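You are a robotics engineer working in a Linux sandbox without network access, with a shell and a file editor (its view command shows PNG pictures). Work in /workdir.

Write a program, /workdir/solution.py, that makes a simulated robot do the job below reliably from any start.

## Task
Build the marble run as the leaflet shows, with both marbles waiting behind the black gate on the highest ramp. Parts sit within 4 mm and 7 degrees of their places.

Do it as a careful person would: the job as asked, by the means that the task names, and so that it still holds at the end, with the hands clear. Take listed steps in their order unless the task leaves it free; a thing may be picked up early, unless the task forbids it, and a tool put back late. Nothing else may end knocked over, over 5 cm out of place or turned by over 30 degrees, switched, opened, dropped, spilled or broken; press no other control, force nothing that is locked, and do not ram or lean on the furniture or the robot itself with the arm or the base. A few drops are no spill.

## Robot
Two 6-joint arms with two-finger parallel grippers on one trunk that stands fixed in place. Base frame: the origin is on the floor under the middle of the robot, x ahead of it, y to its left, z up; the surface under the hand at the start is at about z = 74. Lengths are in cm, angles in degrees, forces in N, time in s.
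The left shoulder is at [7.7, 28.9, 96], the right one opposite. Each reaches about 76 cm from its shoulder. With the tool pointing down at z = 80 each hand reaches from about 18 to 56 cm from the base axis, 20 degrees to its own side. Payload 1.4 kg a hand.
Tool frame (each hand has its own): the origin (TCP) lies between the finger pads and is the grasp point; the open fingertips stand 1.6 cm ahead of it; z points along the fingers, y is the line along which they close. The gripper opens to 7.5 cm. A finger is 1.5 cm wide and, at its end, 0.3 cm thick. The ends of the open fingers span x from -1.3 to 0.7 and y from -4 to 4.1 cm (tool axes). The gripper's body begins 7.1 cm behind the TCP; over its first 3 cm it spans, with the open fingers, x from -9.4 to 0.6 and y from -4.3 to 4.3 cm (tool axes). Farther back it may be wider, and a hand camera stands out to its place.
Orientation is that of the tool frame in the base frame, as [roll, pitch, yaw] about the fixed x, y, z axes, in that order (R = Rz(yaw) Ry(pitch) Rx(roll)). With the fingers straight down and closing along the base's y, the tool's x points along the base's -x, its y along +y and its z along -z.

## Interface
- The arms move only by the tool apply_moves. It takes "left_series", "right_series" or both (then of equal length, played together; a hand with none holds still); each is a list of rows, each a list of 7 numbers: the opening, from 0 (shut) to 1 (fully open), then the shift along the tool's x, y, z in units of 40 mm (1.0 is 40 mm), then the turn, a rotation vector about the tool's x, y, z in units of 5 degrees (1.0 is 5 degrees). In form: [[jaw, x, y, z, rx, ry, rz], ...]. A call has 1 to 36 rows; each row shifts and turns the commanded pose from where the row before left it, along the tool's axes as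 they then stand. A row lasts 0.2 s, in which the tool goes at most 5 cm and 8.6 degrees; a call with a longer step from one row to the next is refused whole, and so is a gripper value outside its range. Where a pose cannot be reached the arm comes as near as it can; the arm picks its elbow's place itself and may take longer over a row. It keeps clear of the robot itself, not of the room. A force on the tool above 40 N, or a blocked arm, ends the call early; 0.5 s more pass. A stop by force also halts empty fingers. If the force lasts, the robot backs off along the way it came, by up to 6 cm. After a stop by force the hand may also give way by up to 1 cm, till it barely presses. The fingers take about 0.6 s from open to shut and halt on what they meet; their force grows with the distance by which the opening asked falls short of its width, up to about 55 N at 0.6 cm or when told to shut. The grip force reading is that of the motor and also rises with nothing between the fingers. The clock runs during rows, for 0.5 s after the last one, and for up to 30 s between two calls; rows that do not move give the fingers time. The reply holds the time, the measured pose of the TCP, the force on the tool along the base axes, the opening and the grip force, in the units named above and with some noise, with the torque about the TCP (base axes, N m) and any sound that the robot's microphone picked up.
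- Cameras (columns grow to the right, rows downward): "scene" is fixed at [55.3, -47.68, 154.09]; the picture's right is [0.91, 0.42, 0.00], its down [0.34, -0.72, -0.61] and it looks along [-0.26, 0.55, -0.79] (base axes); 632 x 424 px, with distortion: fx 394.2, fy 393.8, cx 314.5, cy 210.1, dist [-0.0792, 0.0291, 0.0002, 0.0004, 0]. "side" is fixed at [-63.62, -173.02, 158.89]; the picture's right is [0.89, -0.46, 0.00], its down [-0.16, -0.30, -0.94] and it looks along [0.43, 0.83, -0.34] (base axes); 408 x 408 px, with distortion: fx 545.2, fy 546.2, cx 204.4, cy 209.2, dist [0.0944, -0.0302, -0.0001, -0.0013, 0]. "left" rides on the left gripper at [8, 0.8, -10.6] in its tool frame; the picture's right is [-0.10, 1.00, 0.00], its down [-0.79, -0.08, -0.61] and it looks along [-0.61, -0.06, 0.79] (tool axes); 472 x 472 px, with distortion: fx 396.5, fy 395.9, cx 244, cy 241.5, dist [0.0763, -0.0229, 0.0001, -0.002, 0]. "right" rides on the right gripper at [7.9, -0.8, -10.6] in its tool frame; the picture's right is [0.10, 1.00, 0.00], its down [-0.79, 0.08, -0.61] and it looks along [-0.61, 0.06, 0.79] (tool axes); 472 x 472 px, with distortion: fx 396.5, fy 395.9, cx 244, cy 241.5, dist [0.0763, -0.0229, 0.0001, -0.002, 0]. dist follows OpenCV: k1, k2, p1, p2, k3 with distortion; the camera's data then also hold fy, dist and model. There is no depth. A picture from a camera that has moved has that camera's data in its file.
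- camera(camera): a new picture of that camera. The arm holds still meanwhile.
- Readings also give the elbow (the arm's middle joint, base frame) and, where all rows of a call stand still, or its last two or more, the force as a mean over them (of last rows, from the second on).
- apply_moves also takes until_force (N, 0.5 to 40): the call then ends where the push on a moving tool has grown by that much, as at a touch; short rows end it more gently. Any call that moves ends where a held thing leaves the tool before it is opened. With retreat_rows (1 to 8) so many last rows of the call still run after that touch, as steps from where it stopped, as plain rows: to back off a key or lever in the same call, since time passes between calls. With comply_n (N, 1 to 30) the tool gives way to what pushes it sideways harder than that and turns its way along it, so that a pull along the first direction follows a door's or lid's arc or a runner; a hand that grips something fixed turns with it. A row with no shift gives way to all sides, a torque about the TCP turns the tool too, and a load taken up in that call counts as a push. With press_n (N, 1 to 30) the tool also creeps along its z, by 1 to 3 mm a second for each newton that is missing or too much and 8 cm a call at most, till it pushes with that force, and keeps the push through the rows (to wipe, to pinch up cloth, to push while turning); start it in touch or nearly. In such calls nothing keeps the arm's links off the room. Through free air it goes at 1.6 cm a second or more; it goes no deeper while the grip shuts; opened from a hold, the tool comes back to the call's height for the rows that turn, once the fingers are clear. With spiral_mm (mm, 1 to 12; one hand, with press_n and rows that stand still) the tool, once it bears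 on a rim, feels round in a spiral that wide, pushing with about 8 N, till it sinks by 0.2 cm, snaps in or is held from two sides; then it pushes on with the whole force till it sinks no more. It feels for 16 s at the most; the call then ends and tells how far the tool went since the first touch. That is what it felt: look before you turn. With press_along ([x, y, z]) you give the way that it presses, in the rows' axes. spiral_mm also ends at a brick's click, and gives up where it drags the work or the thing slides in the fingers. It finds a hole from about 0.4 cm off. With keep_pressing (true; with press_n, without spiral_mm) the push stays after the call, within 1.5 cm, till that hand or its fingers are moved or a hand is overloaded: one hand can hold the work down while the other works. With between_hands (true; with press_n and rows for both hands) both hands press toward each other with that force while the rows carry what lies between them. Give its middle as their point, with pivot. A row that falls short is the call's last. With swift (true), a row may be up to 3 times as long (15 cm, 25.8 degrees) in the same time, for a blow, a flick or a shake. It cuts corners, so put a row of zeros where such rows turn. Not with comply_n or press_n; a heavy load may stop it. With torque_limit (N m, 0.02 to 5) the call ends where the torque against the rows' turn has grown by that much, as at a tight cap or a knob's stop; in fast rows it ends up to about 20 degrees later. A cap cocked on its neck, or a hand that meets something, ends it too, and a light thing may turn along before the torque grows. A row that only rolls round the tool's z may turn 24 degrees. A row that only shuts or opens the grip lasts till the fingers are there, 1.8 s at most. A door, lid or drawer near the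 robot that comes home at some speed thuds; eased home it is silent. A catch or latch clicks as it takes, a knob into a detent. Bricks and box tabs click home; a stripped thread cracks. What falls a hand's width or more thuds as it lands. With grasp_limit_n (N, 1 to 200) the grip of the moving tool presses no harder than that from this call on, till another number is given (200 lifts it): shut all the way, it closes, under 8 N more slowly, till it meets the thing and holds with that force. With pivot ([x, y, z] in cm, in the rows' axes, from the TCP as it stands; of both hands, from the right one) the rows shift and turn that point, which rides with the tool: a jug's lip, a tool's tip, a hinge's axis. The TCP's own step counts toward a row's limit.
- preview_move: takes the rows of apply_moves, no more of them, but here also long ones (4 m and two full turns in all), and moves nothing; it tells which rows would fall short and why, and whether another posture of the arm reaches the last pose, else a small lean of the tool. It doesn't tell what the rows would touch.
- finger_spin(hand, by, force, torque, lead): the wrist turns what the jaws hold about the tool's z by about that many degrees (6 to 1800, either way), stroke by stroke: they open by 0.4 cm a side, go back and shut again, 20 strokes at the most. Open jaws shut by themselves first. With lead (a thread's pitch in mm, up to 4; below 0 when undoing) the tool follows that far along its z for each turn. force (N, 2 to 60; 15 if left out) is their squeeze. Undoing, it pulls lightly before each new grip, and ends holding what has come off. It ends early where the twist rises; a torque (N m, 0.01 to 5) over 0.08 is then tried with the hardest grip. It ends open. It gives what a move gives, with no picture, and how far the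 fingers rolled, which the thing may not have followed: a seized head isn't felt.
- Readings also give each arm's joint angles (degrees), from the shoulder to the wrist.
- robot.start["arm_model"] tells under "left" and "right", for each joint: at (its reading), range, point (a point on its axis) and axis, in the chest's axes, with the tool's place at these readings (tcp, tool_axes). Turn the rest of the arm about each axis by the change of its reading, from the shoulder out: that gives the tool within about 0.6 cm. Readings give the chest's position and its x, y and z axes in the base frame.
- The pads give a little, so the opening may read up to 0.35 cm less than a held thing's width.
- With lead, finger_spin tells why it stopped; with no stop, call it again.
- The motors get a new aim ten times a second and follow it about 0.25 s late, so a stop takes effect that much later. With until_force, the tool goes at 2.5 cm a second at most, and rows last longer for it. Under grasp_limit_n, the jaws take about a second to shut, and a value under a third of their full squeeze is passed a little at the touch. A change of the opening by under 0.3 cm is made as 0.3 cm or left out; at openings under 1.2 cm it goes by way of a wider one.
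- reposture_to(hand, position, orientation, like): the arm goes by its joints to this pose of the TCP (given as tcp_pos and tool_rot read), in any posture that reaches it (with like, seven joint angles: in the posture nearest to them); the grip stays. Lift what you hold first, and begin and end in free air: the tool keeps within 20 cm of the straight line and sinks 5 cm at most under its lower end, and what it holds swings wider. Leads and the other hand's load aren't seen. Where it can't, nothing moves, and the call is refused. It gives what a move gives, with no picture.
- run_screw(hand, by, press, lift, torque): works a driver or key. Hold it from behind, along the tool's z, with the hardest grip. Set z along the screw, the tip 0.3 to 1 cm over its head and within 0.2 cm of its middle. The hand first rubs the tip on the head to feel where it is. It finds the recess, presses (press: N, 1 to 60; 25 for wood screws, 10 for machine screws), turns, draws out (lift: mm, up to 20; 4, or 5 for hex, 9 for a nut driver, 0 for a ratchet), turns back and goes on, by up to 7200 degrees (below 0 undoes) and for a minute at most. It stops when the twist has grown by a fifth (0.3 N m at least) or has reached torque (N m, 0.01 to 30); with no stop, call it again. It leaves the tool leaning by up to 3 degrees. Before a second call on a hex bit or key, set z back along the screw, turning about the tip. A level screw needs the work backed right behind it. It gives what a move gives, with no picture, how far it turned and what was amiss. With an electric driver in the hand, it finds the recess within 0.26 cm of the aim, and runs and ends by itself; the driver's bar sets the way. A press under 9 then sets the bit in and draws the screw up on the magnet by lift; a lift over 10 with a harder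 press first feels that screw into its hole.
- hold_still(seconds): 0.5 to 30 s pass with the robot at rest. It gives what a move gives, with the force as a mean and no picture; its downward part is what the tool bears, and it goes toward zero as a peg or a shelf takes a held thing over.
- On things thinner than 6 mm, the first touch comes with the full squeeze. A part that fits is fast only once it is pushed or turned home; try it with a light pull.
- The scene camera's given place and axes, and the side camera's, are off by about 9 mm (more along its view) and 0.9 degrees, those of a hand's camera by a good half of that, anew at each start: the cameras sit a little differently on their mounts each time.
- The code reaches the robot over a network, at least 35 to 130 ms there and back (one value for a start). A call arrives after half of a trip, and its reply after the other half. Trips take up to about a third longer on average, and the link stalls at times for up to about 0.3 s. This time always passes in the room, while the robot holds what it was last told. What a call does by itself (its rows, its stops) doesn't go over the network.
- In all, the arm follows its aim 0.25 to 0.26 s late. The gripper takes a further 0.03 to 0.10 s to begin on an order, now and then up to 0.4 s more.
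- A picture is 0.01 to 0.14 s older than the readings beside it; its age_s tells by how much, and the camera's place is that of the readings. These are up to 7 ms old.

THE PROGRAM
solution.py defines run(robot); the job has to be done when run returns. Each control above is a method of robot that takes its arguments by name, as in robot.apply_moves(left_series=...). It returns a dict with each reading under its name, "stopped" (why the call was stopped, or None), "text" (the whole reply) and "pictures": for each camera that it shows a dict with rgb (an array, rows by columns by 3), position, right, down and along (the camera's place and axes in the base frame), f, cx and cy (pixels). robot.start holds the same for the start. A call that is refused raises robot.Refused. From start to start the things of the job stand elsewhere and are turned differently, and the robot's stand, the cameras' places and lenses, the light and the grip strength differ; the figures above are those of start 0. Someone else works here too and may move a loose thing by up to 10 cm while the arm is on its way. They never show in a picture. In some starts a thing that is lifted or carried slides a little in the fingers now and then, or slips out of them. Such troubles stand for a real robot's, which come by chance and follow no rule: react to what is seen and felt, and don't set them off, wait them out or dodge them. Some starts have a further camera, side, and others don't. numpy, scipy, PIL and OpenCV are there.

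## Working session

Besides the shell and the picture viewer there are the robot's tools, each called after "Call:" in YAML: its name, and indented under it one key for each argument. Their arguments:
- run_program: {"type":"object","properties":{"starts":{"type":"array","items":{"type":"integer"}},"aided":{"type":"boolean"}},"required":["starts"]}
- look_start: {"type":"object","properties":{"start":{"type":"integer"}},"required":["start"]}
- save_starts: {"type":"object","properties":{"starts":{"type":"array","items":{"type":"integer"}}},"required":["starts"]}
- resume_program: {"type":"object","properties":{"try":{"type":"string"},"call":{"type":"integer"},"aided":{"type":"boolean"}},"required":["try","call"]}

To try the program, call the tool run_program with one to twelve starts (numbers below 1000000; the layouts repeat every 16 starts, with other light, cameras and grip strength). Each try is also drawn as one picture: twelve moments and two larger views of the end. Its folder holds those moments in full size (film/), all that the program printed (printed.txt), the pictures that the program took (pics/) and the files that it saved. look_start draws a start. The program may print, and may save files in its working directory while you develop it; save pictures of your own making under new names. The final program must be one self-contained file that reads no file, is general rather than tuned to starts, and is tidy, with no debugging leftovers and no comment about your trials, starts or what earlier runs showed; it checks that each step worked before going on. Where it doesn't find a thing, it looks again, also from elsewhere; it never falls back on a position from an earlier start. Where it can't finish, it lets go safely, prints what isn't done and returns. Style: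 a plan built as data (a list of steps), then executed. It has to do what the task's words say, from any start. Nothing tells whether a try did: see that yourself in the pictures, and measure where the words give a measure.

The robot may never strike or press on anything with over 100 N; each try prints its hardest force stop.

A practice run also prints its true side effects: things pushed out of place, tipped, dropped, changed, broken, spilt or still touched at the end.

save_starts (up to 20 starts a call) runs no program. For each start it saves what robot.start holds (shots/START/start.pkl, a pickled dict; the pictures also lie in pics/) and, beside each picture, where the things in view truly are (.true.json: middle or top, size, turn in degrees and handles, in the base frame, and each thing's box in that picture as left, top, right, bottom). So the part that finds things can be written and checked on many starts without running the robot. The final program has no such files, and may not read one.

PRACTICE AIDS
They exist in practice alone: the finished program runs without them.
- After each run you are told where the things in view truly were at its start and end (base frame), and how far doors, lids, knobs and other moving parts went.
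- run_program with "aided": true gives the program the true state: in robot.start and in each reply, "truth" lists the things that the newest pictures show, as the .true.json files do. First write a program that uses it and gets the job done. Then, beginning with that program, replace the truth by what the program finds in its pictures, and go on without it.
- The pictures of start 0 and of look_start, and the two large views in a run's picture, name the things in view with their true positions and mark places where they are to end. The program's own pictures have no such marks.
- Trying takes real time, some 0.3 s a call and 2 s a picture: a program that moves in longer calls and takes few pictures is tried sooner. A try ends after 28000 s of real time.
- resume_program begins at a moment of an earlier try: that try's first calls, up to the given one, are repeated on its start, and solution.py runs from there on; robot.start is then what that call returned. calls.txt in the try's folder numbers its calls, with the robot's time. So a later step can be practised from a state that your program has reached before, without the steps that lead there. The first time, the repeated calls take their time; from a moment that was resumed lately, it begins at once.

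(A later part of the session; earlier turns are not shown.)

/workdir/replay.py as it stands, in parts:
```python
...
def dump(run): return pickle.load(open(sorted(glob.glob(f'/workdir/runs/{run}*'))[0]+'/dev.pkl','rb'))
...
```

Call:
run_program:
  starts: [126,112,114]
  aided: true

```text
start 126: the program ran to its end; ended at 1096 s after 617 calls; force stops 0; side effects: none; picture: runs/038_start126/film.png
truly, at the start (base frame, cm): marble run base middle [47.4, 8.7, 75.5], turned -37.0 degrees; catch cup middle [41.8, -15.8, 76.3], turned -101.0 degrees; red post middle [55.1, -17.8, 83.2], turned -101.0 degrees; wooden ramp middle [35.9, 35.4, 78.4], turned -85.0 degrees; yellow post middle [53.7, -25.2, 81.4], turned -101.0 degrees; wooden ramp middle [42.3, 36.0, 78.4], turned -85.0 degrees; green post middle [49.2, -16.7, 79.6], turned -101.0 degrees; wooden ramp middle [48.6, 36.6, 78.4], turned -85.0 degrees; blue post middle [47.8, -24.1, 77.8], turned -101.0 degrees; wooden ramp middle [66.3, 40.2, 75.5], turned -88.0 degrees; start gate middle [40.3, -23.6, 76.7], turned -101.0 degrees; glass marble middle [36.7, -10.8, 76.1], turned -38.0 degrees; glass marble middle [34.6, -22.5, 76.1], turned 53.0 degrees; ramp board middle [44.7, 36.2, 75.6], turned -85.0 degrees; post board middle [43.6, -19.7, 75.1], turned -101.0 degrees
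truly, at the end (base frame, cm): marble run base middle [47.4, 8.7, 75.5], turned -37.0 degrees; catch cup middle [56.3, 10.3, 78.0], turned -64.0 degrees; red post middle [55.1, -17.9, 83.2], turned -101.0 degrees; wooden ramp middle [35.9, 35.4, 78.4], turned -85.0 degrees; yellow post middle [59.4, -5.1, 75.0], turned -90.0 degrees; wooden ramp middle [42.5, 4.8, 85.2], turned -37.0 degrees; green post middle [43.0, 4.5, 79.3], turned -37.0 degrees; wooden ramp middle [51.2, 3.7, 81.6], turned 53.0 degrees; blue post middle [51.6, 4.3, 77.5], turned -37.0 degrees; wooden ramp middle [66.3, 40.2, 75.5], turned -88.0 degrees; start gate middle [40.2, -23.6, 76.7], turned -101.0 degrees; glass marble middle [36.7, -10.8, 76.1], turned -38.0 degrees; glass marble middle [34.6, -22.5, 76.1], turned 53.0 degrees
yellow post: the yellow post does not go in
yellow post: the yellow post is not seen in the other hand
yellow post: the yellow post is not seen in the other hand
yellow post: the yellow post is not seen in the other hand
yellow post: the yellow post is not seen in the other hand
yellow post: the yellow post is not seen in the other hand
yellow post: the yellow post is not seen in the other hand
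yellow post: the yellow post is not seen in the other hand
yellow post: the yellow post is not seen in the other hand
Giving up: the yellow post is not seen in the other hand
Not done: yellow post, ramp on the yellow post, red post, ramp on the red post, gate, first marble, second marble
[617c 288p 185s] end, robot time 1096.1

start 112: the program ran to its end; ended at 1045 s after 491 calls; force stops 0; side effects: none; picture: runs/038_start112/film.png
truly, at the start (base frame, cm): marble run base middle [41.3, -2.3, 75.5], turned -94.0 degrees; catch cup middle [31.9, -22.5, 76.3], turned -93.0 degrees; red post middle [45.4, -22.8, 83.2], turned -93.0 degrees; wooden ramp middle [24.0, 22.3, 78.4], turned -71.0 degrees; yellow post middle [45.0, -30.3, 81.4], turned -93.0 degrees; wooden ramp middle [30.1, 24.5, 78.4], turned -71.0 degrees; green post middle [39.4, -22.5, 79.6], turned -93.0 degrees; wooden ramp middle [36.1, 26.6, 78.4], turned -71.0 degrees; blue post middle [35.7, -30.2, 77.8], turned 119.0 degrees; wooden ramp middle [43.7, 23.7, 78.1], turned -68.0 degrees; start gate middle [31.5, -30.5, 76.7], turned -93.0 degrees; glass marble middle [21.8, -11.6, 75.2], turned 93.0 degrees; glass marble middle [24.3, -28.1, 76.3], turned -93.0 degrees; post board middle [34.2, -26.2, 75.1], turned -93.0 degrees; ramp board middle [32.3, 25.2, 75.6], turned -71.0 degrees; marble run leaflet middle [66.9, 4.3, 87.3], turned -95.0 degrees
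truly, at the end (base frame, cm): marble run base middle [41.3, -2.3, 75.5], turned -94.0 degrees; catch cup middle [47.4, -8.7, 78.0], turned 84.0 degrees; red post middle [47.2, -3.7, 82.9], turned -94.0 degrees; wooden ramp middle [47.2, -4.3, 92.4], turned 86.0 degrees; yellow post middle [42.7, 3.6, 81.1], turned -3.0 degrees; wooden ramp middle [35.4, -0.3, 85.2], turned -94.0 degrees; green post middle [35.4, -0.9, 79.3], turned -94.0 degrees; wooden ramp middle [39.3, -8.2, 81.6], turned -4.0 degrees; blue post middle [39.9, -8.2, 77.5], turned 86.0 degrees; wooden ramp middle [43.3, 3.6, 88.8], turned 177.0 degrees; start gate middle [47.4, -0.9, 93.4], turned -94.0 degrees; glass marble middle [47.2, -4.8, 93.3], turned -167.0 degrees; glass marble middle [47.6, -2.4, 93.0], turned 37.0 degrees
blue post: the blue post is not where it was
The marble run is built.
[491c 190p 130s] end, robot time 1044.9

start 114: the program ran to its end; ended at 1158 s after 581 calls; force stops 0; side effects: none; picture: runs/038_start114/film.png
truly, at the start (base frame, cm): marble run base middle [44.0, 4.0, 75.5], turned 153.0 degrees; catch cup middle [41.0, -21.9, 76.3], turned -90.0 degrees; red post middle [54.5, -21.4, 83.2], turned -90.0 degrees; wooden ramp middle [34.5, 29.4, 78.4], turned -93.0 degrees; yellow post middle [54.6, -28.9, 81.4], turned -90.0 degrees; wooden ramp middle [40.8, 29.1, 78.4], turned -93.0 degrees; green post middle [48.5, -21.4, 79.6], turned -90.0 degrees; wooden ramp middle [47.2, 28.7, 78.4], turned -93.0 degrees; blue post middle [48.6, -28.9, 77.8], turned -90.0 degrees; wooden ramp middle [53.6, 28.4, 78.4], turned -93.0 degrees; start gate middle [41.1, -29.9, 76.7], turned -90.0 degrees; glass marble middle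 [29.3, -14.4, 75.2], turned 56.0 degrees; glass marble middle [33.8, -27.9, 76.3], turned -90.0 degrees; ramp board middle [43.2, 29.0, 75.6], turned -93.0 degrees; post board middle [43.6, -25.4, 75.1], turned -90.0 degrees
truly, at the end (base frame, cm): marble run base middle [44.0, 4.0, 75.5], turned 153.0 degrees; catch cup middle [35.6, 0.8, 78.0], turned -161.0 degrees; red post middle [40.4, -0.9, 82.9], turned -28.0 degrees; wooden ramp middle [39.4, 8.2, 81.6], turned -117.0 degrees; yellow post middle [48.9, 0.4, 81.1], turned -27.0 degrees; wooden ramp middle [48.2, 8.6, 85.2], turned 153.0 degrees; green post middle [47.6, 8.9, 79.3], turned -27.0 degrees; wooden ramp middle [48.6, -0.2, 88.8], turned 63.0 degrees; blue post middle [39.1, 7.6, 77.5], turned 153.0 degrees; wooden ramp middle [39.8, -0.6, 92.4], turned -28.0 degrees; start gate middle [42.9, -2.3, 93.4], turned -28.0 degrees; glass marble middle [39.3, -0.6, 93.3], turned 30.0 degrees; glass marble middle [41.6, -1.4, 93.0], turned 158.0 degrees
blue post: the base is not where it was
The marble run is built.
[581c 211p 139s] end, robot time 1158.0
```

```bash
cd /workdir; ./st 038; ./lg 038_start126 "WORK yellow" | head -120
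```

```text
038_start112 tries: red:2 gate:2 | troubles 1 stops 0 forget 1 [491c 190p 130s] end, robot time 1044.9
038_start114 tries: blue:2 gate:7 | troubles 3 stops 0 forget 0 [581c 211p 139s] end, robot time 1158.0
038_start126 tries: yellow:9 | troubles 9 stops 0 forget 1 [617c 288p 185s] end, robot time 1096.1
[267c 104p 97s] WORK yellow post
[267c 104p 97s] route yellow post [53.98 -24.79 81.52] ['take right 1.8 [-.6 . 5.5] [.8 . -.6]', 'put right 1.6 [-.6 . 5.5] [.8 . -.6]']
[271c 105p 98s] loose yellow post [54.22 -24.85 81.36] .92/97 [.01 -.09 .08 -.24 -.36 -.32]
[273c 106p 98s] loose yellow post [54.32 -24.73 81.4] .93/95 [-.13 -.04 .11 -.08 -.45 -.02]
[275c 106p 98s] grip right 0 1.91
[277c 107p 98s] held by right .88/88 [.08 -.01 -.18 .05 -.14 -.14]
[277c 107p 98s] WORK yellow post
[277c 107p 98s] route yellow post [53.89 -24.78 85.67] ['put right 1.6 [-.3 . 5.5] [.8 . -.6]']
[289c 112p 100s] lined up h 2.68 [-.01 -.01 -.15 -.07 -.28] bias [. . -.] TRUE [-5.76 1.17 7.2] yaw 0 tilt 1 err [-.19 -.04 -.02]
[293c 113p 101s] pressed to 1.10: h 1.83 F [-2.2 -2.4 -1.8] slid [. . .] TRUE [-5.9 1.19 6.4] yaw -1 tilt 1 err [-.2 .03 -.07]
[296c 114p 101s] pressed to -.40: h 1.73 F [-1.1 -2.5 -1.1] slid [-.07 -.12 -.52] TRUE [-6. 1.49 6.3] yaw 0 tilt 4 err [-.13 .51 -.09]
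[299c 115p 101s] pressed to -.90: h 1.02 F [-2. -1.7 -.1] slid [-. . .] TRUE [-5.92 1.55 5.6] yaw -1 tilt 4 err [-.17 .46 -.1]
[301c 116p 102s] side views 14 ray [.41 .58 -.7] [-11. 20. 13.] [-. 23. 13.]
[311c 122p 103s] lined up h 2.41 [.04 -.02 .26 .17 .1] bias [.57 .73 -.] TRUE [-6.04 1.21 6.9] yaw 0 tilt 0 err [-.01 .23 -.02]
[316c 124p 104s] pressed to 1.10: h 2.65 F [-3.1 -4. -.7] slid [-.02 . -.1] TRUE [-5.98 1.13 6.4] yaw 0 tilt 1 err [-.13 .36 -.05]
[340c 140p 110s] lined up h 2.94 [-.04 .01 .34 .02 .03] bias [.64 .88 -.74] TRUE [-5.76 1.17 6.6] yaw -1 tilt 1 err [-.25 .43 .05]
[345c 142p 111s] pressed to 1.10: h 2.89 F [-1.9 -3.4 .1] slid [-.06 -.05 -.32] TRUE [-5.8 1.39 6.5] yaw -1 tilt 2 err [-.22 .88 .12]
[379c 164p 119s] lined up h 2.87 [-.12 -.38 .22 -.04 -.03] bias [.75 1.04 -.74] TRUE [-5.84 1.11 6.5] yaw -1 tilt 4 err [-.35 1.03 .09]
[384c 166p 119s] pressed to 1.10: h 2.14 F [-1.2 -2.3 -1.5] slid [. . .] TRUE [-5.96 1.27 5.8] yaw -1 tilt 3 err [-.12 1.09 .07]
[387c 168p 120s] side views 13 ray [.45 .63 -.63] [-11. 20. 13.] [-. 23. 13.]
[424c 190p 129s] lined up h 2.89 [-.09 -.13 .47 .03 -.] bias [.69 .96 -.75] TRUE [-5.82 .75 6.6] yaw -1 tilt 4 err [-.25 1.09 -.]
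[429c 192p 130s] pressed to 1.10: h 2.18 F [.2 . -.7] slid [. . .] TRUE [-5.96 1.27 5.8] yaw -1 tilt 2 err [-.07 1.1 .11]
[463c 214p 139s] lined up h 2.92 [-.11 -.13 .49 -.04 .02] bias [.55 .75 -.75] TRUE [-5.86 .47 6.6] yaw -1 tilt 4 err [-.18 1.14 .03]
[468c 216p 139s] pressed to 1.10: h 2.32 F [-1.1 -1.2 -1.8] slid [. . .] TRUE [-5.9 1.19 5.9] yaw -1 tilt 2 err [-.16 1.14 .15]
[486c 228p 143s] lined up h 3.44 [.04 .01 .5 .25 .28] bias [1.26 1.77 -1.13] TRUE [-6.04 1.71 6.6] yaw 0 tilt 1 err [-.13 .69 .1]
[491c 230p 144s] pressed to 1.10: h 3.49 F [.1 -2.2 -.8] slid [. . .] TRUE [-6.19 2.73 6.6] yaw 0 tilt 2 err [-.22 .79 .17]
[512c 244p 149s] lined up h 3.42 [-.03 -.01 -.43 .61 .25] bias [.88 1.26 -1.1] TRUE [-6.3 1.39 6.8] yaw 0 tilt 1 err [.22 .33 -.11]
[517c 246p 150s] pressed to 1.10: h 3.24 F [.5 .1 -.8] slid [. . .] TRUE [-6.33 2.25 6.6] yaw 0 tilt 1 err [.15 .39 -.08]
[551c 268p 158s] lined up h 3.30 [-.08 -.08 .32 .27 .26] bias [1.34 1.9 -1.13] TRUE [-6.33 2.25 6.6] yaw 0 tilt 1 err [.2 .4 -.05]
[556c 270p 159s] pressed to 1.10: h 3.33 F [-1.6 -2.9 -1.8] slid [. . .] TRUE [-6.47 3.27 6.6] yaw 1 tilt 2 err [.09 .35 .]
[559c 272p 160s] TROUBLE the yellow post does not go in
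[561c 272p 160s] grip right 0 1.91
[561c 272p 160s] WORK yellow post
[561c 272p 162s] route yellow post [43.92 15.46 88.68] ['pass left 4.3 [-.2 . 5.8] [. . -1.]', 'put left .1 [-.2 . 5.8] [. . -1.]']
[566c 273p 163s] held by right .73/89 [.19 -. -.29 .01 .38 -.06]
[568c 274p 163s] TROUBLE the yellow post is not seen in the other hand
[569c 274p 163s] grip right 0 1.91
[569c 274p 163s] WORK yellow post
[569c 274p 165s] route yellow post [32.33 -3.93 108.19] ['pass left 4.4 [-.2 . 5.8] [. . -1.]', 'put left .1 [-.2 . 5.8] [. . -1.]']
[572c 275p 165s] held by right .75/89 [-.21 -.01 .24 -.29 -.52 .47]
[574c 276p 166s] TROUBLE the yellow post is not seen in the other hand
[575c 276p 166s] grip right 0 1.91
[575c 276p 166s] WORK yellow post
[575c 276p 168s] route yellow post [24.46 -5.65 105.91] ['pass left 4.3 [-.2 . 5.8] [. . -1.]', 'put left .1 [-.2 . 5.8] [. . -1.]']
[578c 277p 169s] held by right .74/88 [-.02 -.01 .03 -.26 .13 .43]
[580c 278p 169s] TROUBLE the yellow post is not seen in the other hand
[581c 278p 169s] grip right 0 1.91
[581c 278p 169s] WORK yellow post
[581c 278p 171s] route yellow post [24.52 -5.6 105.8] ['pass left 4.3 [-.2 . 5.8] [. . -1.]', 'put left .1 [-.2 . 5.8] [. . -1.]']
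[584c 279p 172s] held by right .79/88 [.01 -.01 -.01 -.26 .1 .42]
[586c 280p 172s] TROUBLE the yellow post is not seen in the other hand
[587c 280p 172s] grip right 0 1.91
[587c 280p 172s] WORK yellow post
[587c 280p 174s] route yellow post [24.61 -5.57 105.92] ['pass left 4.3 [-.2 . 5.8] [. . -1.]', 'put left .1 [-.2 . 5.8] [. . -1.]']
[590c 281p 174s] held by right .80/88 [-.01 -.01 .01 -.24 -.04 .4]
[592c 282p 175s] TROUBLE the yellow post is not seen in the other hand
[593c 282p 175s] grip right 0 1.91
[593c 282p 175s] WORK yellow post
[593c 282p 178s] route yellow post [24.54 -5.6 105.71] ['pass left 4.3 [-.2 . 5.8] [. . -1.]', 'put left .1 [-.2 . 5.8] [. . -1.]']
[596c 283p 178s] held by right .79/89 [.03 -.02 -.03 -.28 .06 .43]
[598c 284p 178s] TROUBLE the yellow post is not seen in the other hand
[599c 284p 178s] grip right 0 1.91
[599c 284p 178s] WORK yellow post
[599c 284p 181s] route yellow post [24.69 -5.63 105.94] ['pass left 4.3 [-.2 . 5.8] [. . -1.]', 'put left .1 [-.2 . 5.8] [. . -1.]']
[602c 285p 181s] held by right .77/88 [-.03 -.01 .03 -.24 -.11 .4]
[604c 286p 182s] TROUBLE the yellow post is not seen in the other hand
[605c 286p 182s] grip right 0 1.91
[605c 286p 182s] WORK yellow post
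[605c 286p 184s] route yellow post [24.64 -5.6 105.66] ['pass left 4.4 [-.2 . 5.8] [. . -1.]', 'put left .1 [-.2 . 5.8] [. . -1.]']
[608c 287p 184s] held by right .77/89 [.18 . -.2 .06 .42 -.11]
[610c 288p 184s] TROUBLE the yellow post is not seen in the other hand
[615c 288p 185s] grip right 5.6 5.6
[616c 288p 185s] forget yellow post [54.43 -4.58 80.74]
[617c 288p 185s] end, robot time 1096.1
```

```bash
cd /workdir && ./lg 038_start126 "WORK yellow" -v | sed -n 8,60p | grep -v pulse | cut -c1-190; cat view.py | head -30; python3 view.py 038_start126 3 1.0 112 115 118 121 122 274
```

```text
[275c 106p 98s] grip right 0 1.91
[277c 107p 98s] held by right .88/88 [.08 -.01 -.18 .05 -.14 -.14]
[277c 107p 98s] WORK yellow post
[277c 107p 98s] route yellow post [53.89 -24.78 85.67] ['put right 1.6 [-.3 . 5.5] [.8 . -.6]']
[281c 108p 99s] . see h 5.23 miss [.82 .6 2.3 -2.1 -.21] held .80/88 [.02 -.05 -.2] NO BUILD
[283c 109p 99s] . see h 2.58 miss [.13 .04 .04 -.25 -.16] held .76/61 [-. -. .] build .67/91 [-.02 .1 .09]
[285c 110p 100s] . see h 2.68 miss [.08 -.11 -.28 -.17 -.44] held .77/61 [. -. .] build .65/87 [.04 -.06 -.01]
[287c 111p 100s] . see h 2.68 miss [.06 -.06 -.21 -.13 -.47] held .78/61 [-. -. .] build .68/89 [.03 -.05 -.]
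[289c 112p 100s] . see h 2.68 miss [-.01 -.01 -.15 -.07 -.28] held .78/61 [. -. .] build .69/91 [. -.01 -.]
[289c 112p 100s] lined up h 2.68 [-.01 -.01 -.15 -.07 -.28] bias [. . -.] TRUE [-5.76 1.17 7.2] yaw 0 tilt 1 err [-.19 -.04 -.02]
[293c 113p 101s] . see h 1.83 miss [-.1 -.39 -1. .13 -.1] held .79/40 [. . .] build .80/58 [-.07 .08 .02]
[293c 113p 101s] pressed to 1.10: h 1.83 F [-2.2 -2.4 -1.8] slid [. . .] TRUE [-5.9 1.19 6.4] yaw -1 tilt 1 err [-.2 .03 -.07]
[294c 113p 101s] . follow right [.07 -1.54 -.56 -.67 -.34 -.01]
[296c 114p 101s] . see h 1.73 miss [-.81 -1.23 -2.57 2.31 -.48] held .85/27 [-.07 -.12 -.52] build .83/43 [.01 .02 .04]
[296c 114p 101s] pressed to -.40: h 1.73 F [-1.1 -2.5 -1.1] slid [-.07 -.12 -.52] TRUE [-6. 1.49 6.3] yaw 0 tilt 4 err [-.13 .51 -.09]
[297c 114p 101s] . follow right [.03 -1.41 -.32 -.94 -.23 -.13]
[299c 115p 101s] . see h 1.02 miss [-1. -1.36 -2.76 2.59 -.31] held .90/18 [-. . .] build .81/41 [.04 -.04 .04]
[299c 115p 101s] pressed to -.90: h 1.02 F [-2. -1.7 -.1] slid [-. . .] TRUE [-5.92 1.55 5.6] yaw -1 tilt 4 err [-.17 .46 -.1]
[301c 116p 101s] . see h 3.28 miss [.51 .25 .65 -1.46 .82] held .78/69 [.07 -.03 .29] build .80/119 [-.13 -.05 -.02]
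[301c 116p 102s] side views 14 ray [.41 .58 -.7] [-11. 20. 13.] [-. 23. 13.]
[305c 118p 102s] . aside .55/1264 .80/147 [-.93 .02 -.61 -.02 5.11 .13] bias [-.66 -.86 .22]
[305c 118p 102s] . see h 3.61 miss [1.11 1.05 4.88 -4.54 .76] held .79/69 [. -. .] build .83/103 [-.1 -.13 -.11]
[308c 120p 103s] . aside .57/1205 .84/168 [-.7 .04 -.64 -.06 5.24 .19] bias [-.58 -.75 -.02]
[308c 120p 103s] . see h 2.27 miss [.15 .08 .53 .17 -.45] held .78/33 [. -.01 -.11] build .78/63 [.18 .2 .06]
[311c 122p 103s] . aside .56/1210 .83/169 [-.7 .03 -.61 -.04 5.13 .15] bias [-.57 -.73 .]
[311c 122p 103s] . see h 2.41 miss [.04 -.02 .26 .17 .1] held .83/34 [. -. .] build .78/60 [-.02 .05 .03]
[311c 122p 103s] lined up h 2.41 [.04 -.02 .26 .17 .1] bias [.57 .73 -.] TRUE [-6.04 1.21 6.9] yaw 0 tilt 0 err [-.01 .23 -.02]
[313c 122p 103s] . follow right [.13 -.62 -.53 .92 .05 -.05]
[316c 124p 104s] . aside .57/1204 .72/171 [-1.33 -. -.12 .12 6.19 .04] bias [-.62 -.89 .78]
[316c 124p 104s] . see h 2.65 miss [.14 .08 .97 -.56 -.22] held .85/19 [-.02 . -.1] build .82/72 [-.06 .03 -.03]
[316c 124p 104s] pressed to 1.10: h 2.65 F [-3.1 -4. -.7] slid [-.02 . -.1] TRUE [-5.98 1.13 6.4] yaw 0 tilt 1 err [-.13 .36 -.05]
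[319c 126p 105s] . aside .56/1214 .73/161 [-1.25 . -.13 .07 5.95 .06] bias [-.61 -.85 .69]
[319c 126p 105s] . see h 3.11 miss [.44 .39 1.3 -1.12 -.06] held .86/34 [.02 -.02 .04] build .80/62 [.09 -.06 .03]
[322c 128p 105s] . aside .56/1212 .74/166 [-1.27 -. -.12 .17 6.14 .02] bias [-.62 -.87 .69]
[322c 128p 105s] . see h 2.71 miss [.16 .01 .26 -.2 -.29] held .84/19 [-. . .] build .79/73 [-.03 -.01 -.01]
[325c 130p 106s] . aside .55/1227 .72/166 [-1.4 -. -.13 .18 6.17 -.] bias [-.69 -.96 .76]
[325c 130p 106s] . see h 2.88 miss [.07 -.04 .27 -.08 -.17] held .88/19 [-.08 .09 -.01] build .80/73 [-. -.02 .]
[328c 132p 107s] . aside .55/1238 .70/172 [-1.43 -.01 -.1 .2 6.17 -.01] bias [-.7 -.97 .8]
[328c 132p 107s] . see h 3.11 miss [-.12 -.13 .08 .2 .01] held .82/21 [-. -. -.] build .83/68 [.02 -.04 -.02]
[331c 134p 108s] . aside .55/1240 .74/166 [-1.37 -. -.17 .22 6.24 -.04] bias [-.69 -.96 .72]
[331c 134p 108s] . see h 2.82 miss [.05 .02 .38 -.07 -.06] held .86/19 [-. -. .] build .79/74 [.02 -.04 -.01]
[334c 136p 108s] . aside .55/1239 .72/167 [-1.38 -.01 -.15 .25 6.21 -.05] bias [-.69 -.96 .74]
[334c 136p 108s] . see h 2.87 miss [.08 -.02 .29 -.15 -.12] held .87/19 [-. -. -.] build .82/73 [.01 .02 .01]
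[337c 138p 109s] . aside .55/1240 .71/166 [-1.41 -.01 -.12 .26 6.22 -.05] bias [-.69 -.96 .77]
"""view.py RUN cols scale n[:fitindex,..|all|none][@x0,y0,x1,y1] ...   (hand pics rotated 180; crop after rotation)"""
from dev import *
run=sorted(glob.glob(f'/workdir/runs/{sys.argv[1]}*'))[0]; D=pickle.load(open(run+'/dev.pkl','rb')); k=float(sys.argv[3]); ims=[]
for a in sys.argv[4:]:
    a,_,crop=a.partition('@'); n,_,sel=a.partition(':'); S=D['shots'][int(n)]
    im=cv2.imdecode(S['data']['rgb'],1); im=np.clip(255*(im/255)**0.8,0,255).astype(np.uint8); im=cv2.resize(im,None,fx=k,fy=k,interpolation=cv2.INTER_CUBIC); F=S['fits']
    if sel=='none': F=[]
    elif sel and sel!='all': F=[F[int(i)] for i in sel.split(',')]
    elif not sel:
        best={}
        for f in F:
            if all(f['known']): best[(tuple(f['names']),tuple(np.round(f['poses'][0][:2,3]/4)))]=f
            elif any(t[0]==f['names'][0] and np.linalg.norm(t[1][:3,3]-f['poses'][0][:3,3])<1e-6 for t in (D['shots'].get(int(n)+1) or {'things':D['end']})['things']): best[id(f)]=f
        F=list(best.values())
    for f in F:
        for u,h in zip(f['px'],f['hits'] if len(f['hits'])==len(f['px']) else np.zeros(len(f['px']))):
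            x,y=np.rint((u+.5)*k-.5).astype(int); im[y:y+1+(k>2),x:x+1+(k>2)]=(0,255,0) if h>.4 else (255,0,255)
    if S['arm']: im=im[::-1,::-1]
    if crop: x0,y0,x1,y1=(int(int(v)*k) for v in crop.split(',')); im=im[y0:y1,x0:x1]
    im=np.ascontiguousarray(im); cv2.putText(im,f"{n} {S['arm']}",(3,14),0,0.5,(255,255,0),1); ims.append(im)
    print(n,S['arm'],*[f"{'+'.join(x[:5] for x in f['names'])} {f['match']:.2f}/{f['count']}" for f in F][:14],sep='; ')
sheet(ims,int(sys.argv[2]))
112; right; yello 0.81/60; base+blue +green+cup+ramp+ramp 0.69/91
115; right; yello 0.90/18; base+blue +green+cup+ramp+ramp 0.81/41
118; left; base+blue +green+cup+ramp+ramp 0.55/1264; yello 0.80/147
121; right; yello 0.83/34; base+blue +green+cup+ramp+ramp 0.78/60
122; left; base+blue +green+cup+ramp+ramp 0.56/1210; yello 0.83/169
274; left; yello 0.00/181
```

View /workdir/tmp/m.png

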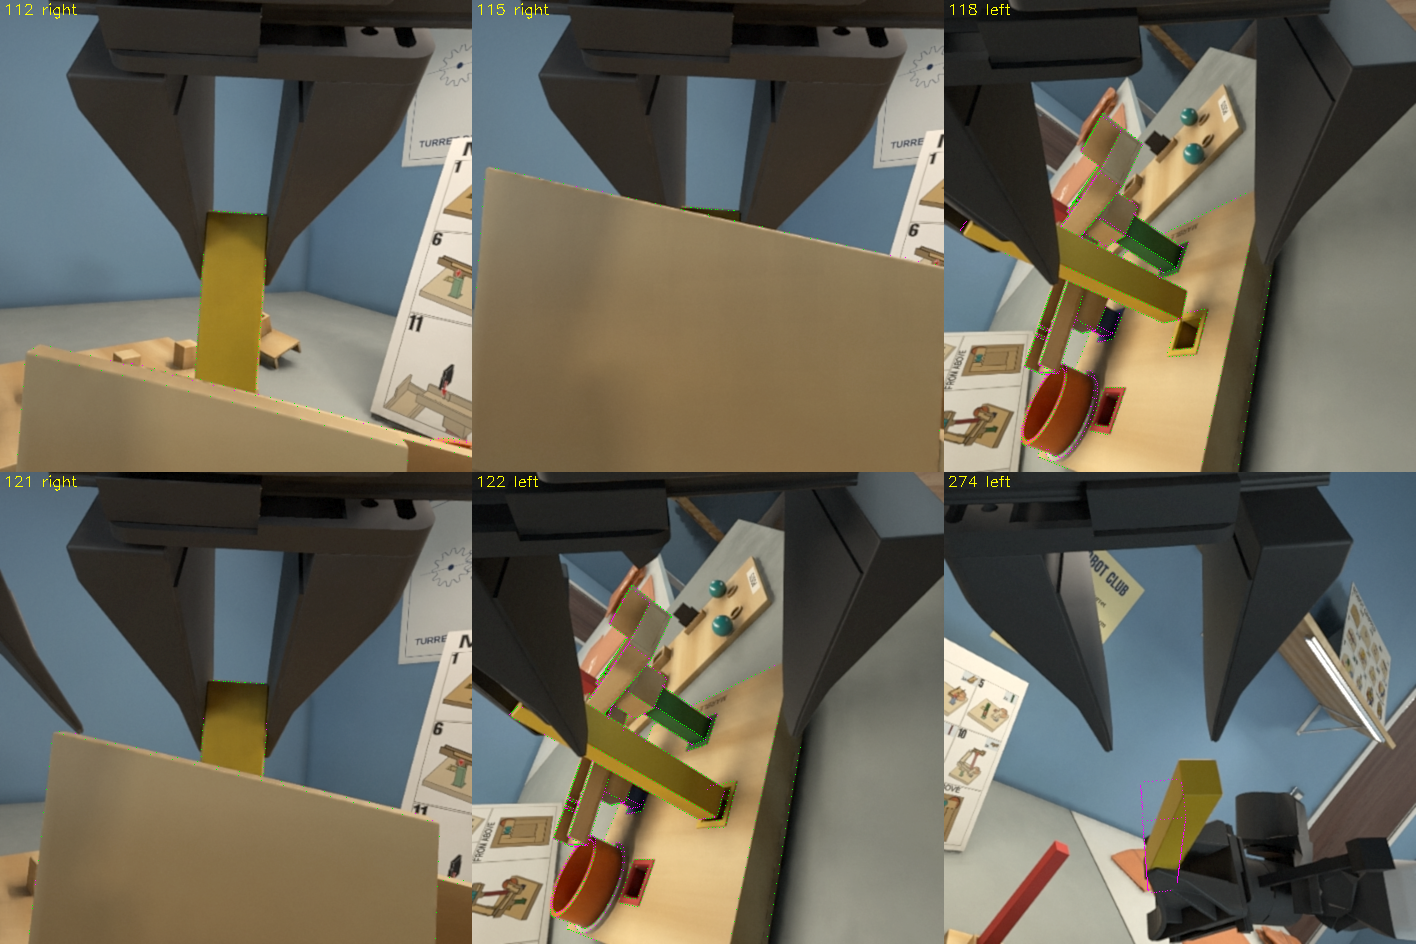

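```bash
cd /workdir && python3 view.py 038_start126 3 1.0 273 274:all 276:all && python3 - <<'E'
from replay import *
D=dump('038_start126')
for n in (273,274,276):
    S=D['shots'][n]; t=[t for t in S['truth'] if 'yellow' in t['name']]; m=[x for x in S['things'] if 'yellow' in x[0]][0]
    print(n,t and {k:t[0][k] for k in t[0] if k in('centre','yaw','tilt')},m[1][:3,3].round(2),m[1][:3,2].round(2), [(round(f['match'],2),f['x'].round(1)) for f in S['fits']])
E
```

```text
273; right; yello 0.65/74
274; left; yello 0.00/172; yello 0.00/181
276; left; yello 0.00/210; yello 0.00/229
273 {'centre': [31.9, -4.7, 108.5], 'yaw': -177.0, 'tilt': 127} [ 32.44  -3.67 107.94] [ 0.37 -0.8  -0.47] [(np.float64(0.55), array([ 0.,  0.,  0., -0.,  0.,  0.])), (np.float64(0.73), array([ 0.2, -0. , -0.3,  0. ,  0.4, -0.1])), (np.float64(0.65), array([ 0.1, -0. , -0. , -0. , 10.3,  0.1]))]
274 {'centre': [31.9, -4.7, 108.5], 'yaw': -177.0, 'tilt': 127} [ 32.3   -3.94 108.18] [-0.38  0.8   0.48] [(np.float64(0.0), array([ 0.4, -0.4, -0.1,  0.2,  1.2,  1.3])), (np.float64(0.0), array([ 0.4, -0.6, -0.1,  0.1,  1.5,  1.5]))]
276 {'centre': [23.9, -6.5, 106.6], 'yaw': -178.0, 'tilt': 118} [ 24.45  -5.66 105.86] [-0.14  0.94  0.31] [(np.float64(0.0), array([-0. ,  0.1,  0. ,  0.2,  0.7,  1.5])), (np.float64(0.0), array([-0.1, -1.5,  0. , -0.4,  0.5,  1.9]))]
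```

View /workdir/tmp/m.png

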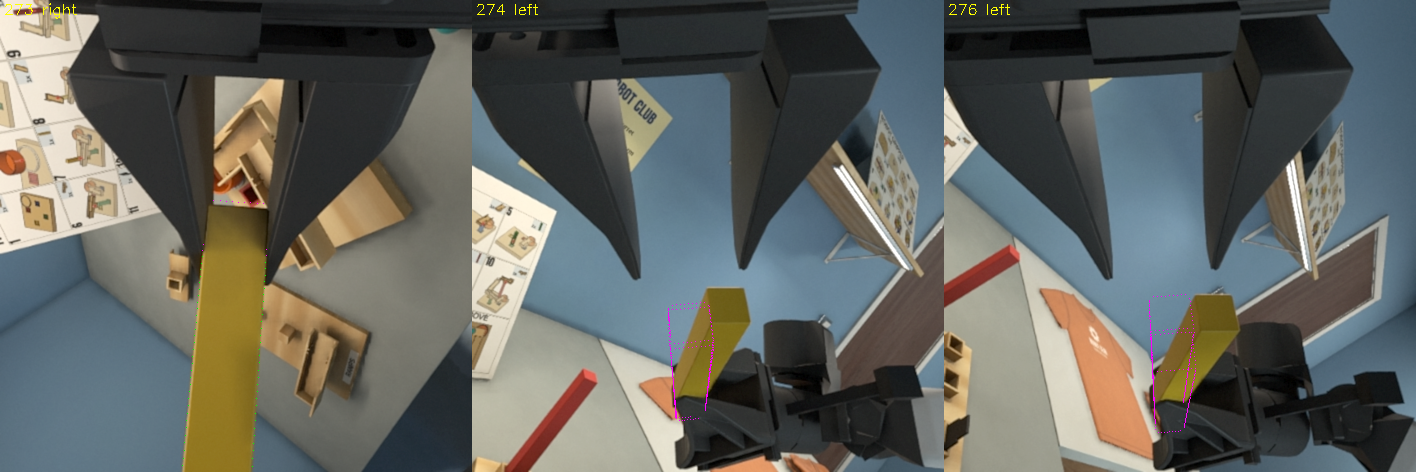

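```bash
cd /workdir && ./lg 038_start114 "WORK gate" | sed '/WORK first/,$d' | cut -c1-170; ./lg 038_start114 "WORK blue" | sed '/WORK ramp on the blue/,$d' | cut -c1-170;  ./lg 038_start112 "WORK" | grep "lined\|pressed" | tail -14 | cut -c1-170
```

```text
[391c 136p 87s] WORK gate
[391c 136p 88s] route gate [39.9 -29.98 76.75] ['take right .5 [.2 . 4.5] [-.3 . -.9]', 'put right .6 [.2 . 4.5] [-.3 . -.9]']
[394c 137p 88s] loose gate [39.56 -30.12 76.81] .75/42 [.02 .01 . .03 .04 .26]
[397c 138p 88s] loose gate [39.52 -30.24 76.83] .71/40 [.02 -. .01 .27 -.06 -.4]
[401c 138p 89s] grip right 0 2.28
[403c 139p 89s] held by right .94/41 [-.03 . -.04 .07 -.3 -.19]
[403c 139p 89s] WORK gate
[403c 139p 89s] route gate [39.6 -30.18 80.96] ['put right .6 [.2 -. 4.5] [-.3 . -.9]']
[416c 145p 93s] lined up h 1.39 [-.01 -. -.47 -.63 -.22] bias [-. . -.] TRUE [-1.79 5.93 18.1] yaw -179 tilt 1 err [-.06 .06 .]
[420c 146p 93s] pressed to .27: h 1.18 F [-3.8 -3.5 -.7] slid [-. . -.] TRUE [-2.68 5.7 17.9] yaw -180 tilt 3 err [.01 .08 -.07]
[422c 147p 94s] side views 0 ray [-.17 .06 -.98]
[422c 147p 94s] TROUBLE no free way for the left arm
[429c 151p 97s] lined up h 1.45 [.01 . -.81 -.65 -.08] bias [-. . -.] TRUE [-1.92 5.98 18.2] yaw -180 tilt 1 err [.04 -.02 -.02]
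[433c 152p 97s] pressed to .27: h 1.21 F [-4.7 -2.9 -1.7] slid [-. . -.] TRUE [-2.46 5.93 17.9] yaw -180 tilt 2 err [-.02 .01 -.06]
[439c 155p 99s] lined up h 1.46 [.01 .01 .17 -.06 -.05] bias [.09 -.04 .] TRUE [-1.92 5.98 18.2] yaw -180 tilt 1 err [-.03 -.01 .]
[443c 156p 100s] pressed to .27: h 1.19 F [-4.4 -3.6 -2.3] slid [-. . -.] TRUE [-2.33 5.89 17.9] yaw -180 tilt 2 err [-.07 .03 .01]
[449c 159p 102s] lined up h 1.30 [-.02 .02 -.8 -.44 -.33] bias [-.1 .03 -.] TRUE [-1.7 5.98 18.1] yaw -179 tilt 1 err [-.02 .01 -.06]
[453c 160p 102s] pressed to .27: h 1.22 F [-5.2 -3.6 -3.] slid [-. . -.] TRUE [-2.32 5.66 17.9] yaw -179 tilt 2 err [-.01 .04 -.01]
[455c 161p 103s] side views 0 ray [-.17 .05 -.98]
[455c 161p 103s] TROUBLE no free way for the left arm
[477c 172p 109s] lined up h 1.55 [-.04 -.02 -.21 -.27 -.12] bias [-. . -.] TRUE [-1.88 5.89 18.3] yaw -180 tilt 1 err [-.01 .07 -.04]
[481c 173p 110s] pressed to .27: h 1.20 F [-4.2 -4. -2.1] slid [-. . -.] TRUE [-2.46 5.93 17.9] yaw -180 tilt 2 err [-.04 .06 -.08]
[489c 177p 112s] lined up h 1.45 [.01 -.03 -.49 -1.19 -.04] bias [.24 -.08 .] TRUE [-2.1 5.89 18.2] yaw -179 tilt 1 err [.02 .04 -.07]
[493c 178p 113s] pressed to .27: h 1.18 F [-3.1 -2.6 -2.] slid [-. . -.] TRUE [-2.77 5.66 17.8] yaw -180 tilt 3 err [.03 .05 -.]
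[507c 185p 118s] lined up h 1.23 [-.13 .1 -1.06 -2.58 -.63] bias [-.24 .07 -.] TRUE [-1.52 6.07 18.] yaw -179 tilt 1 err [-.01 -.01 -.01]
[511c 186p 118s] pressed to .27: h .13 F [-3.5 -3.5 -2.2] slid [.04 -.08 .01] TRUE [-1.75 6.07 16.8] yaw -180 tilt 2 err [-.05 .04 .05]
[512c 186p 118s] grip right 6.0 5.97
[514c 187p 119s] CHECK gate right .71/1338/0.4 .29/40/0.4 .45/56/0.5 [-.01 -.13 .11 -3.08 1.41 .41] TRUE [-1.88 6.11 16.8] yaw 179 tilt 1 err [.05 -.07 -.05]
[75c 26p 37s] WORK blue post
[75c 26p 37s] route blue post [46.74 -29.18 77.84] ['take right 1.5 [-.4 . 2.] [.5 . -.9]', 'put right .8 [-.4 . 2.] [.5 . -.9]']
[78c 27p 38s] loose blue post [47.36 -29.04 77.89] .74/80 [-.1 .03 -.02 .07 -1.36 -.]
[80c 28p 38s] loose blue post [47.37 -29.02 77.92] .83/80 [-.1 .03 -.01 .19 -1.52 -.04]
[84c 28p 38s] grip right 0 1.94
[86c 29p 38s] held by right .87/81 [.07 -.01 -.12 -.04 .12 -.]
[86c 29p 38s] WORK blue post
[86c 29p 39s] route blue post [47.22 -29.03 82.28] ['put right .8 [-.3 . 2.] [.5 -. -.9]']
[97c 34p 40s] lined up h 2.87 [-. .03 .54 -.18 -.11] bias [. . -.] TRUE [5.91 -1.25 3.7] yaw -180 tilt 1 err [.02 -.02 .06]
[101c 35p 40s] pressed to 1.10: h 1.06 F [-1.7 -2.6 .3] slid [-. . -.] TRUE [6. -.98 1.9] yaw -180 tilt 0 err [.01 -.05 .06]
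[104c 36p 40s] pressed to -.40: h .44 F [-2.6 -2.9 -1.2] slid [-.2 -.14 19.14] TRUE [6. -.98 .9] yaw -180 tilt 0 err [-.01 .31 .29]
[108c 37p 41s] TROUBLE the base is not where it was
[110c 37p 41s] grip right 0 1.9
[113c 38p 41s] WORK blue post
[113c 38p 42s] route blue post [18.28 -41.63 117.26] ['pass left 4.3 [.2 . 2.2] [. . -1.]', 'put left .0 [.2 . 2.2] [. . -1.]']
[124c 41p 43s] grip left 0 1.9
[125c 41p 43s] grip right 5.6 5.62
[128c 42p 43s] WORK blue post
[128c 42p 43s] route blue post [30.69 -3.4 102.46] ['put left .1 [.2 -. 2.3] [. . -1.]']
[135c 45p 44s] lined up h 2.92 [-.01 -.02 -.07 -.15 -.04] bias [. -. -.] TRUE [5.78 -.98 3.9] yaw 0 tilt 178 err [-.1 -.02 -.08]
[139c 46p 44s] pressed to 1.10: h .82 F [-2.9 1.7 -.3] slid [. -. -.] TRUE [6. -.98 1.8] yaw 0 tilt 180 err [-.02 -.04 -.08]
[142c 47p 45s] pressed to -.40: h .08 F [-3. 2.8 .3] slid [.18 -.17 .7] TRUE [6. -.98 .9] yaw 0 tilt 180 err [.16 -.05 .08]
[143c 47p 45s] grip left 5.0 5.02
[145c 48p 45s] CHECK blue post right .69/528/0.7 .58/80/0.7 .57/97/0.7 [-.05 .01 . -.05 -.18 .43] TRUE [6. -.98 .9] yaw 0 tilt 180 err [-. -.02 -.]
[291c 106p 79s] lined up h 2.53 [-.01 .03 .31 .48 .34] bias [. . -.] TRUE [.78 6.07 8.8] yaw 1 tilt 1 err [.11 -.08 .03]
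[295c 107p 80s] pressed to 1.10: h 2.14 F [1.9 2.5 -.3] slid [.01 -.03 1.57] TRUE [.76 6.27 8.4] yaw 2 tilt 1 err [.14 -.14 .04]
[308c 114p 82s] lined up h 2.01 [-.05 .05 .08 .56 .06] bias [-.08 -.02 .51] TRUE [.89 5.98 8.8] yaw 1 tilt 1 err [.15 -.16 .01]
[313c 116p 83s] pressed to 1.10: h 1.83 F [. -.3 -2.4] slid [. -. .] TRUE [1.08 5.99 8.] yaw 0 tilt 1 err [.03 .15 -.08]
[317c 118p 84s] pressed to -.40: h .13 F [2. 1.7 .2] slid [. -. .] TRUE [1.08 5.99 6.3] yaw 0 tilt 0 err [-.01 .15 -.09]
[358c 130p 92s] lined up h 2.41 [.01 -. .06 -.29 .09] bias [. . -.] TRUE [1.58 6.03 18.3] yaw -180 tilt 0 err [.01 -.01 -.14]
[362c 131p 93s] pressed to 1.10: h 1.13 F [3.5 . .6] slid [. . -.] TRUE [1.59 5.93 17.] yaw -180 tilt 0 err [.02 .01 -.12]
[365c 132p 94s] pressed to -.40: h .05 F [2.3 .2 .5] slid [. . .] TRUE [1.5 5.82 15.9] yaw -179 tilt 1 err [.04 .03 -.1]
[414c 159p 108s] lined up h 1.76 [-.06 -.12 -.83 -.15 .77] bias [-.01 .01 -.09] TRUE [-1.83 6.09 18.5] yaw -1 tilt 0 err [-.05 -.1 -.07]
[419c 161p 109s] pressed to .27: h 1.46 F [-2.4 -.7 -2.6] slid [. . .] TRUE [-2.35 6.35 17.9] yaw 1 tilt 1 err [.05 -.05 -.02]
[434c 171p 114s] lined up h 1.70 [-.03 -.01 .58 .3 .25] bias [-. .03 -.04] TRUE [-1.82 5.99 18.5] yaw 0 tilt 1 err [.02 . -.07]
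[439c 173p 116s] pressed to .27: h .13 F [5.3 1.5 1.4] slid [-. . .] TRUE [-2.01 5.87 16.9] yaw 0 tilt 0 err [.07 -.02 -.04]
[459c 180p 120s] lined up h -.06 [-.08 .01 .63 .64 .34] bias [. . .] TRUE [2.97 6.32 18.1] yaw 53 tilt 31 err [.1 -.19 -.13]
[482c 187p 124s] lined up h .16 [-. -.05 -.95 .64 -.3] bias [. . .] TRUE [2.98 6.12 18.4] yaw -123 tilt 46 err [.12 -.39 -.22]
```

```bash
cd /workdir && ./lg 038_start114 "WORK gate" -v | sed '/WORK first/,$d' | grep -v pulse | sed -n 10,42p | cut -c1-170; python3 view.py 038_start114 3 2.2 145@130,150,340,400 146@130,150,340,400 152@130,150,340,400 151:none@130,150,340,400 152:none@130,150,340,400 185:none@130,150,340,400
```

```text
[401c 138p 89s] grip right 0 2.28
[402c 138p 89s] . follow right [-.04 1.28 -.83 .22 -.01 .07]
[403c 139p 89s] held by right .94/41 [-.03 . -.04 .07 -.3 -.19]
[403c 139p 89s] WORK gate
[403c 139p 89s] route gate [39.6 -30.18 80.96] ['put right .6 [.2 -. 4.5] [-.3 . -.9]']
[404c 139p 89s] . follow right [-.18 -.73 1.1 -.54 .45 .1]
[405c 139p 89s] . follow right [-.3 -.05 .39 -1.03 -.14 -.1]
[406c 140p 90s] . see h 4.12 miss [-.38 -.2 2.85 -3.06 .65] held .89/41 [-.01 -.01 .35] build .72/1085 [-.02 -.1 .02]
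[407c 140p 90s] . follow right [-.27 .87 -.35 -.03 .1 -.37]
[408c 141p 90s] . see h 1.52 miss [-.33 .1 .27 .43 -.07] held .88/41 [-. . -.] build .71/926 [-.07 .06 .02]
[410c 142p 91s] . see h 1.32 miss [-.02 -.11 -.86 -.44 -.18] held .86/41 [-. . -.] build .69/997 [.04 -.05 -.01]
[412c 143p 92s] . see h 1.38 miss [-.05 -.06 -.76 -.46 -.16] held .88/41 [-. . -.] build .71/971 [-.01 .01 .02]
[414c 144p 92s] . see h 1.39 miss [-.06 -.06 -.88 -.4 -.2] held .85/41 [-. . -.] build .70/989 [.02 -.01 .]
[416c 145p 93s] . see h 1.39 miss [-.01 -. -.47 -.63 -.22] held .88/41 [-. . -.] build .70/993 [. -.02 -.02]
[416c 145p 93s] lined up h 1.39 [-.01 -. -.47 -.63 -.22] bias [-. . -.] TRUE [-1.79 5.93 18.1] yaw -179 tilt 1 err [-.06 .06 .]
[418c 145p 93s] . follow right [-.19 . -.61 -.52 2.16 -.17]
[420c 146p 93s] . see h 1.18 miss [-.92 .31 .82 3.19 .65] held .79/41 [-. . -.] build .63/874 [.07 -.07 -.1]
[420c 146p 93s] pressed to .27: h 1.18 F [-3.8 -3.5 -.7] slid [-. . -.] TRUE [-2.68 5.7 17.9] yaw -180 tilt 3 err [.01 .08 -.07]
[421c 146p 93s] . follow right [-.17 .09 -.74 .16 .25 -.22]
[422c 147p 94s] . see h 3.11 miss [-.26 -.06 1.73 -1.57 -.6] held .91/41 [-. . -.] build .71/1019 [-.01 .03 .06]
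[422c 147p 94s] side views 0 ray [-.17 .06 -.98]
[422c 147p 94s] TROUBLE no free way for the left arm
[423c 148p 95s] . see h 3.11 miss [-.26 -.05 1.84 -1.6 -.66] held .92/41 [. -. .] build .70/1038 [-. -. -.]
[425c 149p 95s] . see h 1.64 miss [-.33 .03 -.37 -.75 .16] held .90/41 [-. . -.] build .69/952 [-.04 .01 .02]
[427c 150p 96s] . see h 1.41 miss [.05 .05 -.83 -.78 -.] held .89/41 [-. . -.] build .68/987 [-.03 -.01 -.03]
[429c 151p 97s] . see h 1.45 miss [.01 . -.81 -.65 -.08] held .84/41 [-. . -.] build .70/981 [.04 .01 .04]
[429c 151p 97s] lined up h 1.45 [.01 . -.81 -.65 -.08] bias [-. . -.] TRUE [-1.92 5.98 18.2] yaw -180 tilt 1 err [.04 -.02 -.02]
[431c 151p 97s] . follow right [-.28 -.07 -1.04 .57 1.15 -.29]
[433c 152p 97s] . see h 1.21 miss [-.64 .31 1.04 2.02 .44] held .86/41 [-. . -.] build .65/883 [.03 -.06 -.06]
[433c 152p 97s] pressed to .27: h 1.21 F [-4.7 -2.9 -1.7] slid [-. . -.] TRUE [-2.46 5.93 17.9] yaw -180 tilt 2 err [-.02 .01 -.06]
[434c 152p 97s] . follow right [.05 -.11 -1.4 .84 .04 -.12]
[435c 153p 98s] . see h 3.48 miss [-.06 -.17 .96 -2.55 -.25] held .92/41 [-. -. .] build .71/1058 [-.01 .02 -.06]
[436c 153p 98s] . follow right [-.3 .61 -.22 -.23 .01 -.2]
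145; right; gate 0.88/41; base+blue +green+yello+red p+cup+ramp+ramp+ramp+ramp 0.70/993
146; right; gate 0.80/41; base+blue +green+yello+red p+cup+ramp+ramp+ramp+ramp 0.63/874
152; right; gate 0.87/41; base+blue +green+yello+red p+cup+ramp+ramp+ramp+ramp 0.65/883
151; right
152; right
185; right
```

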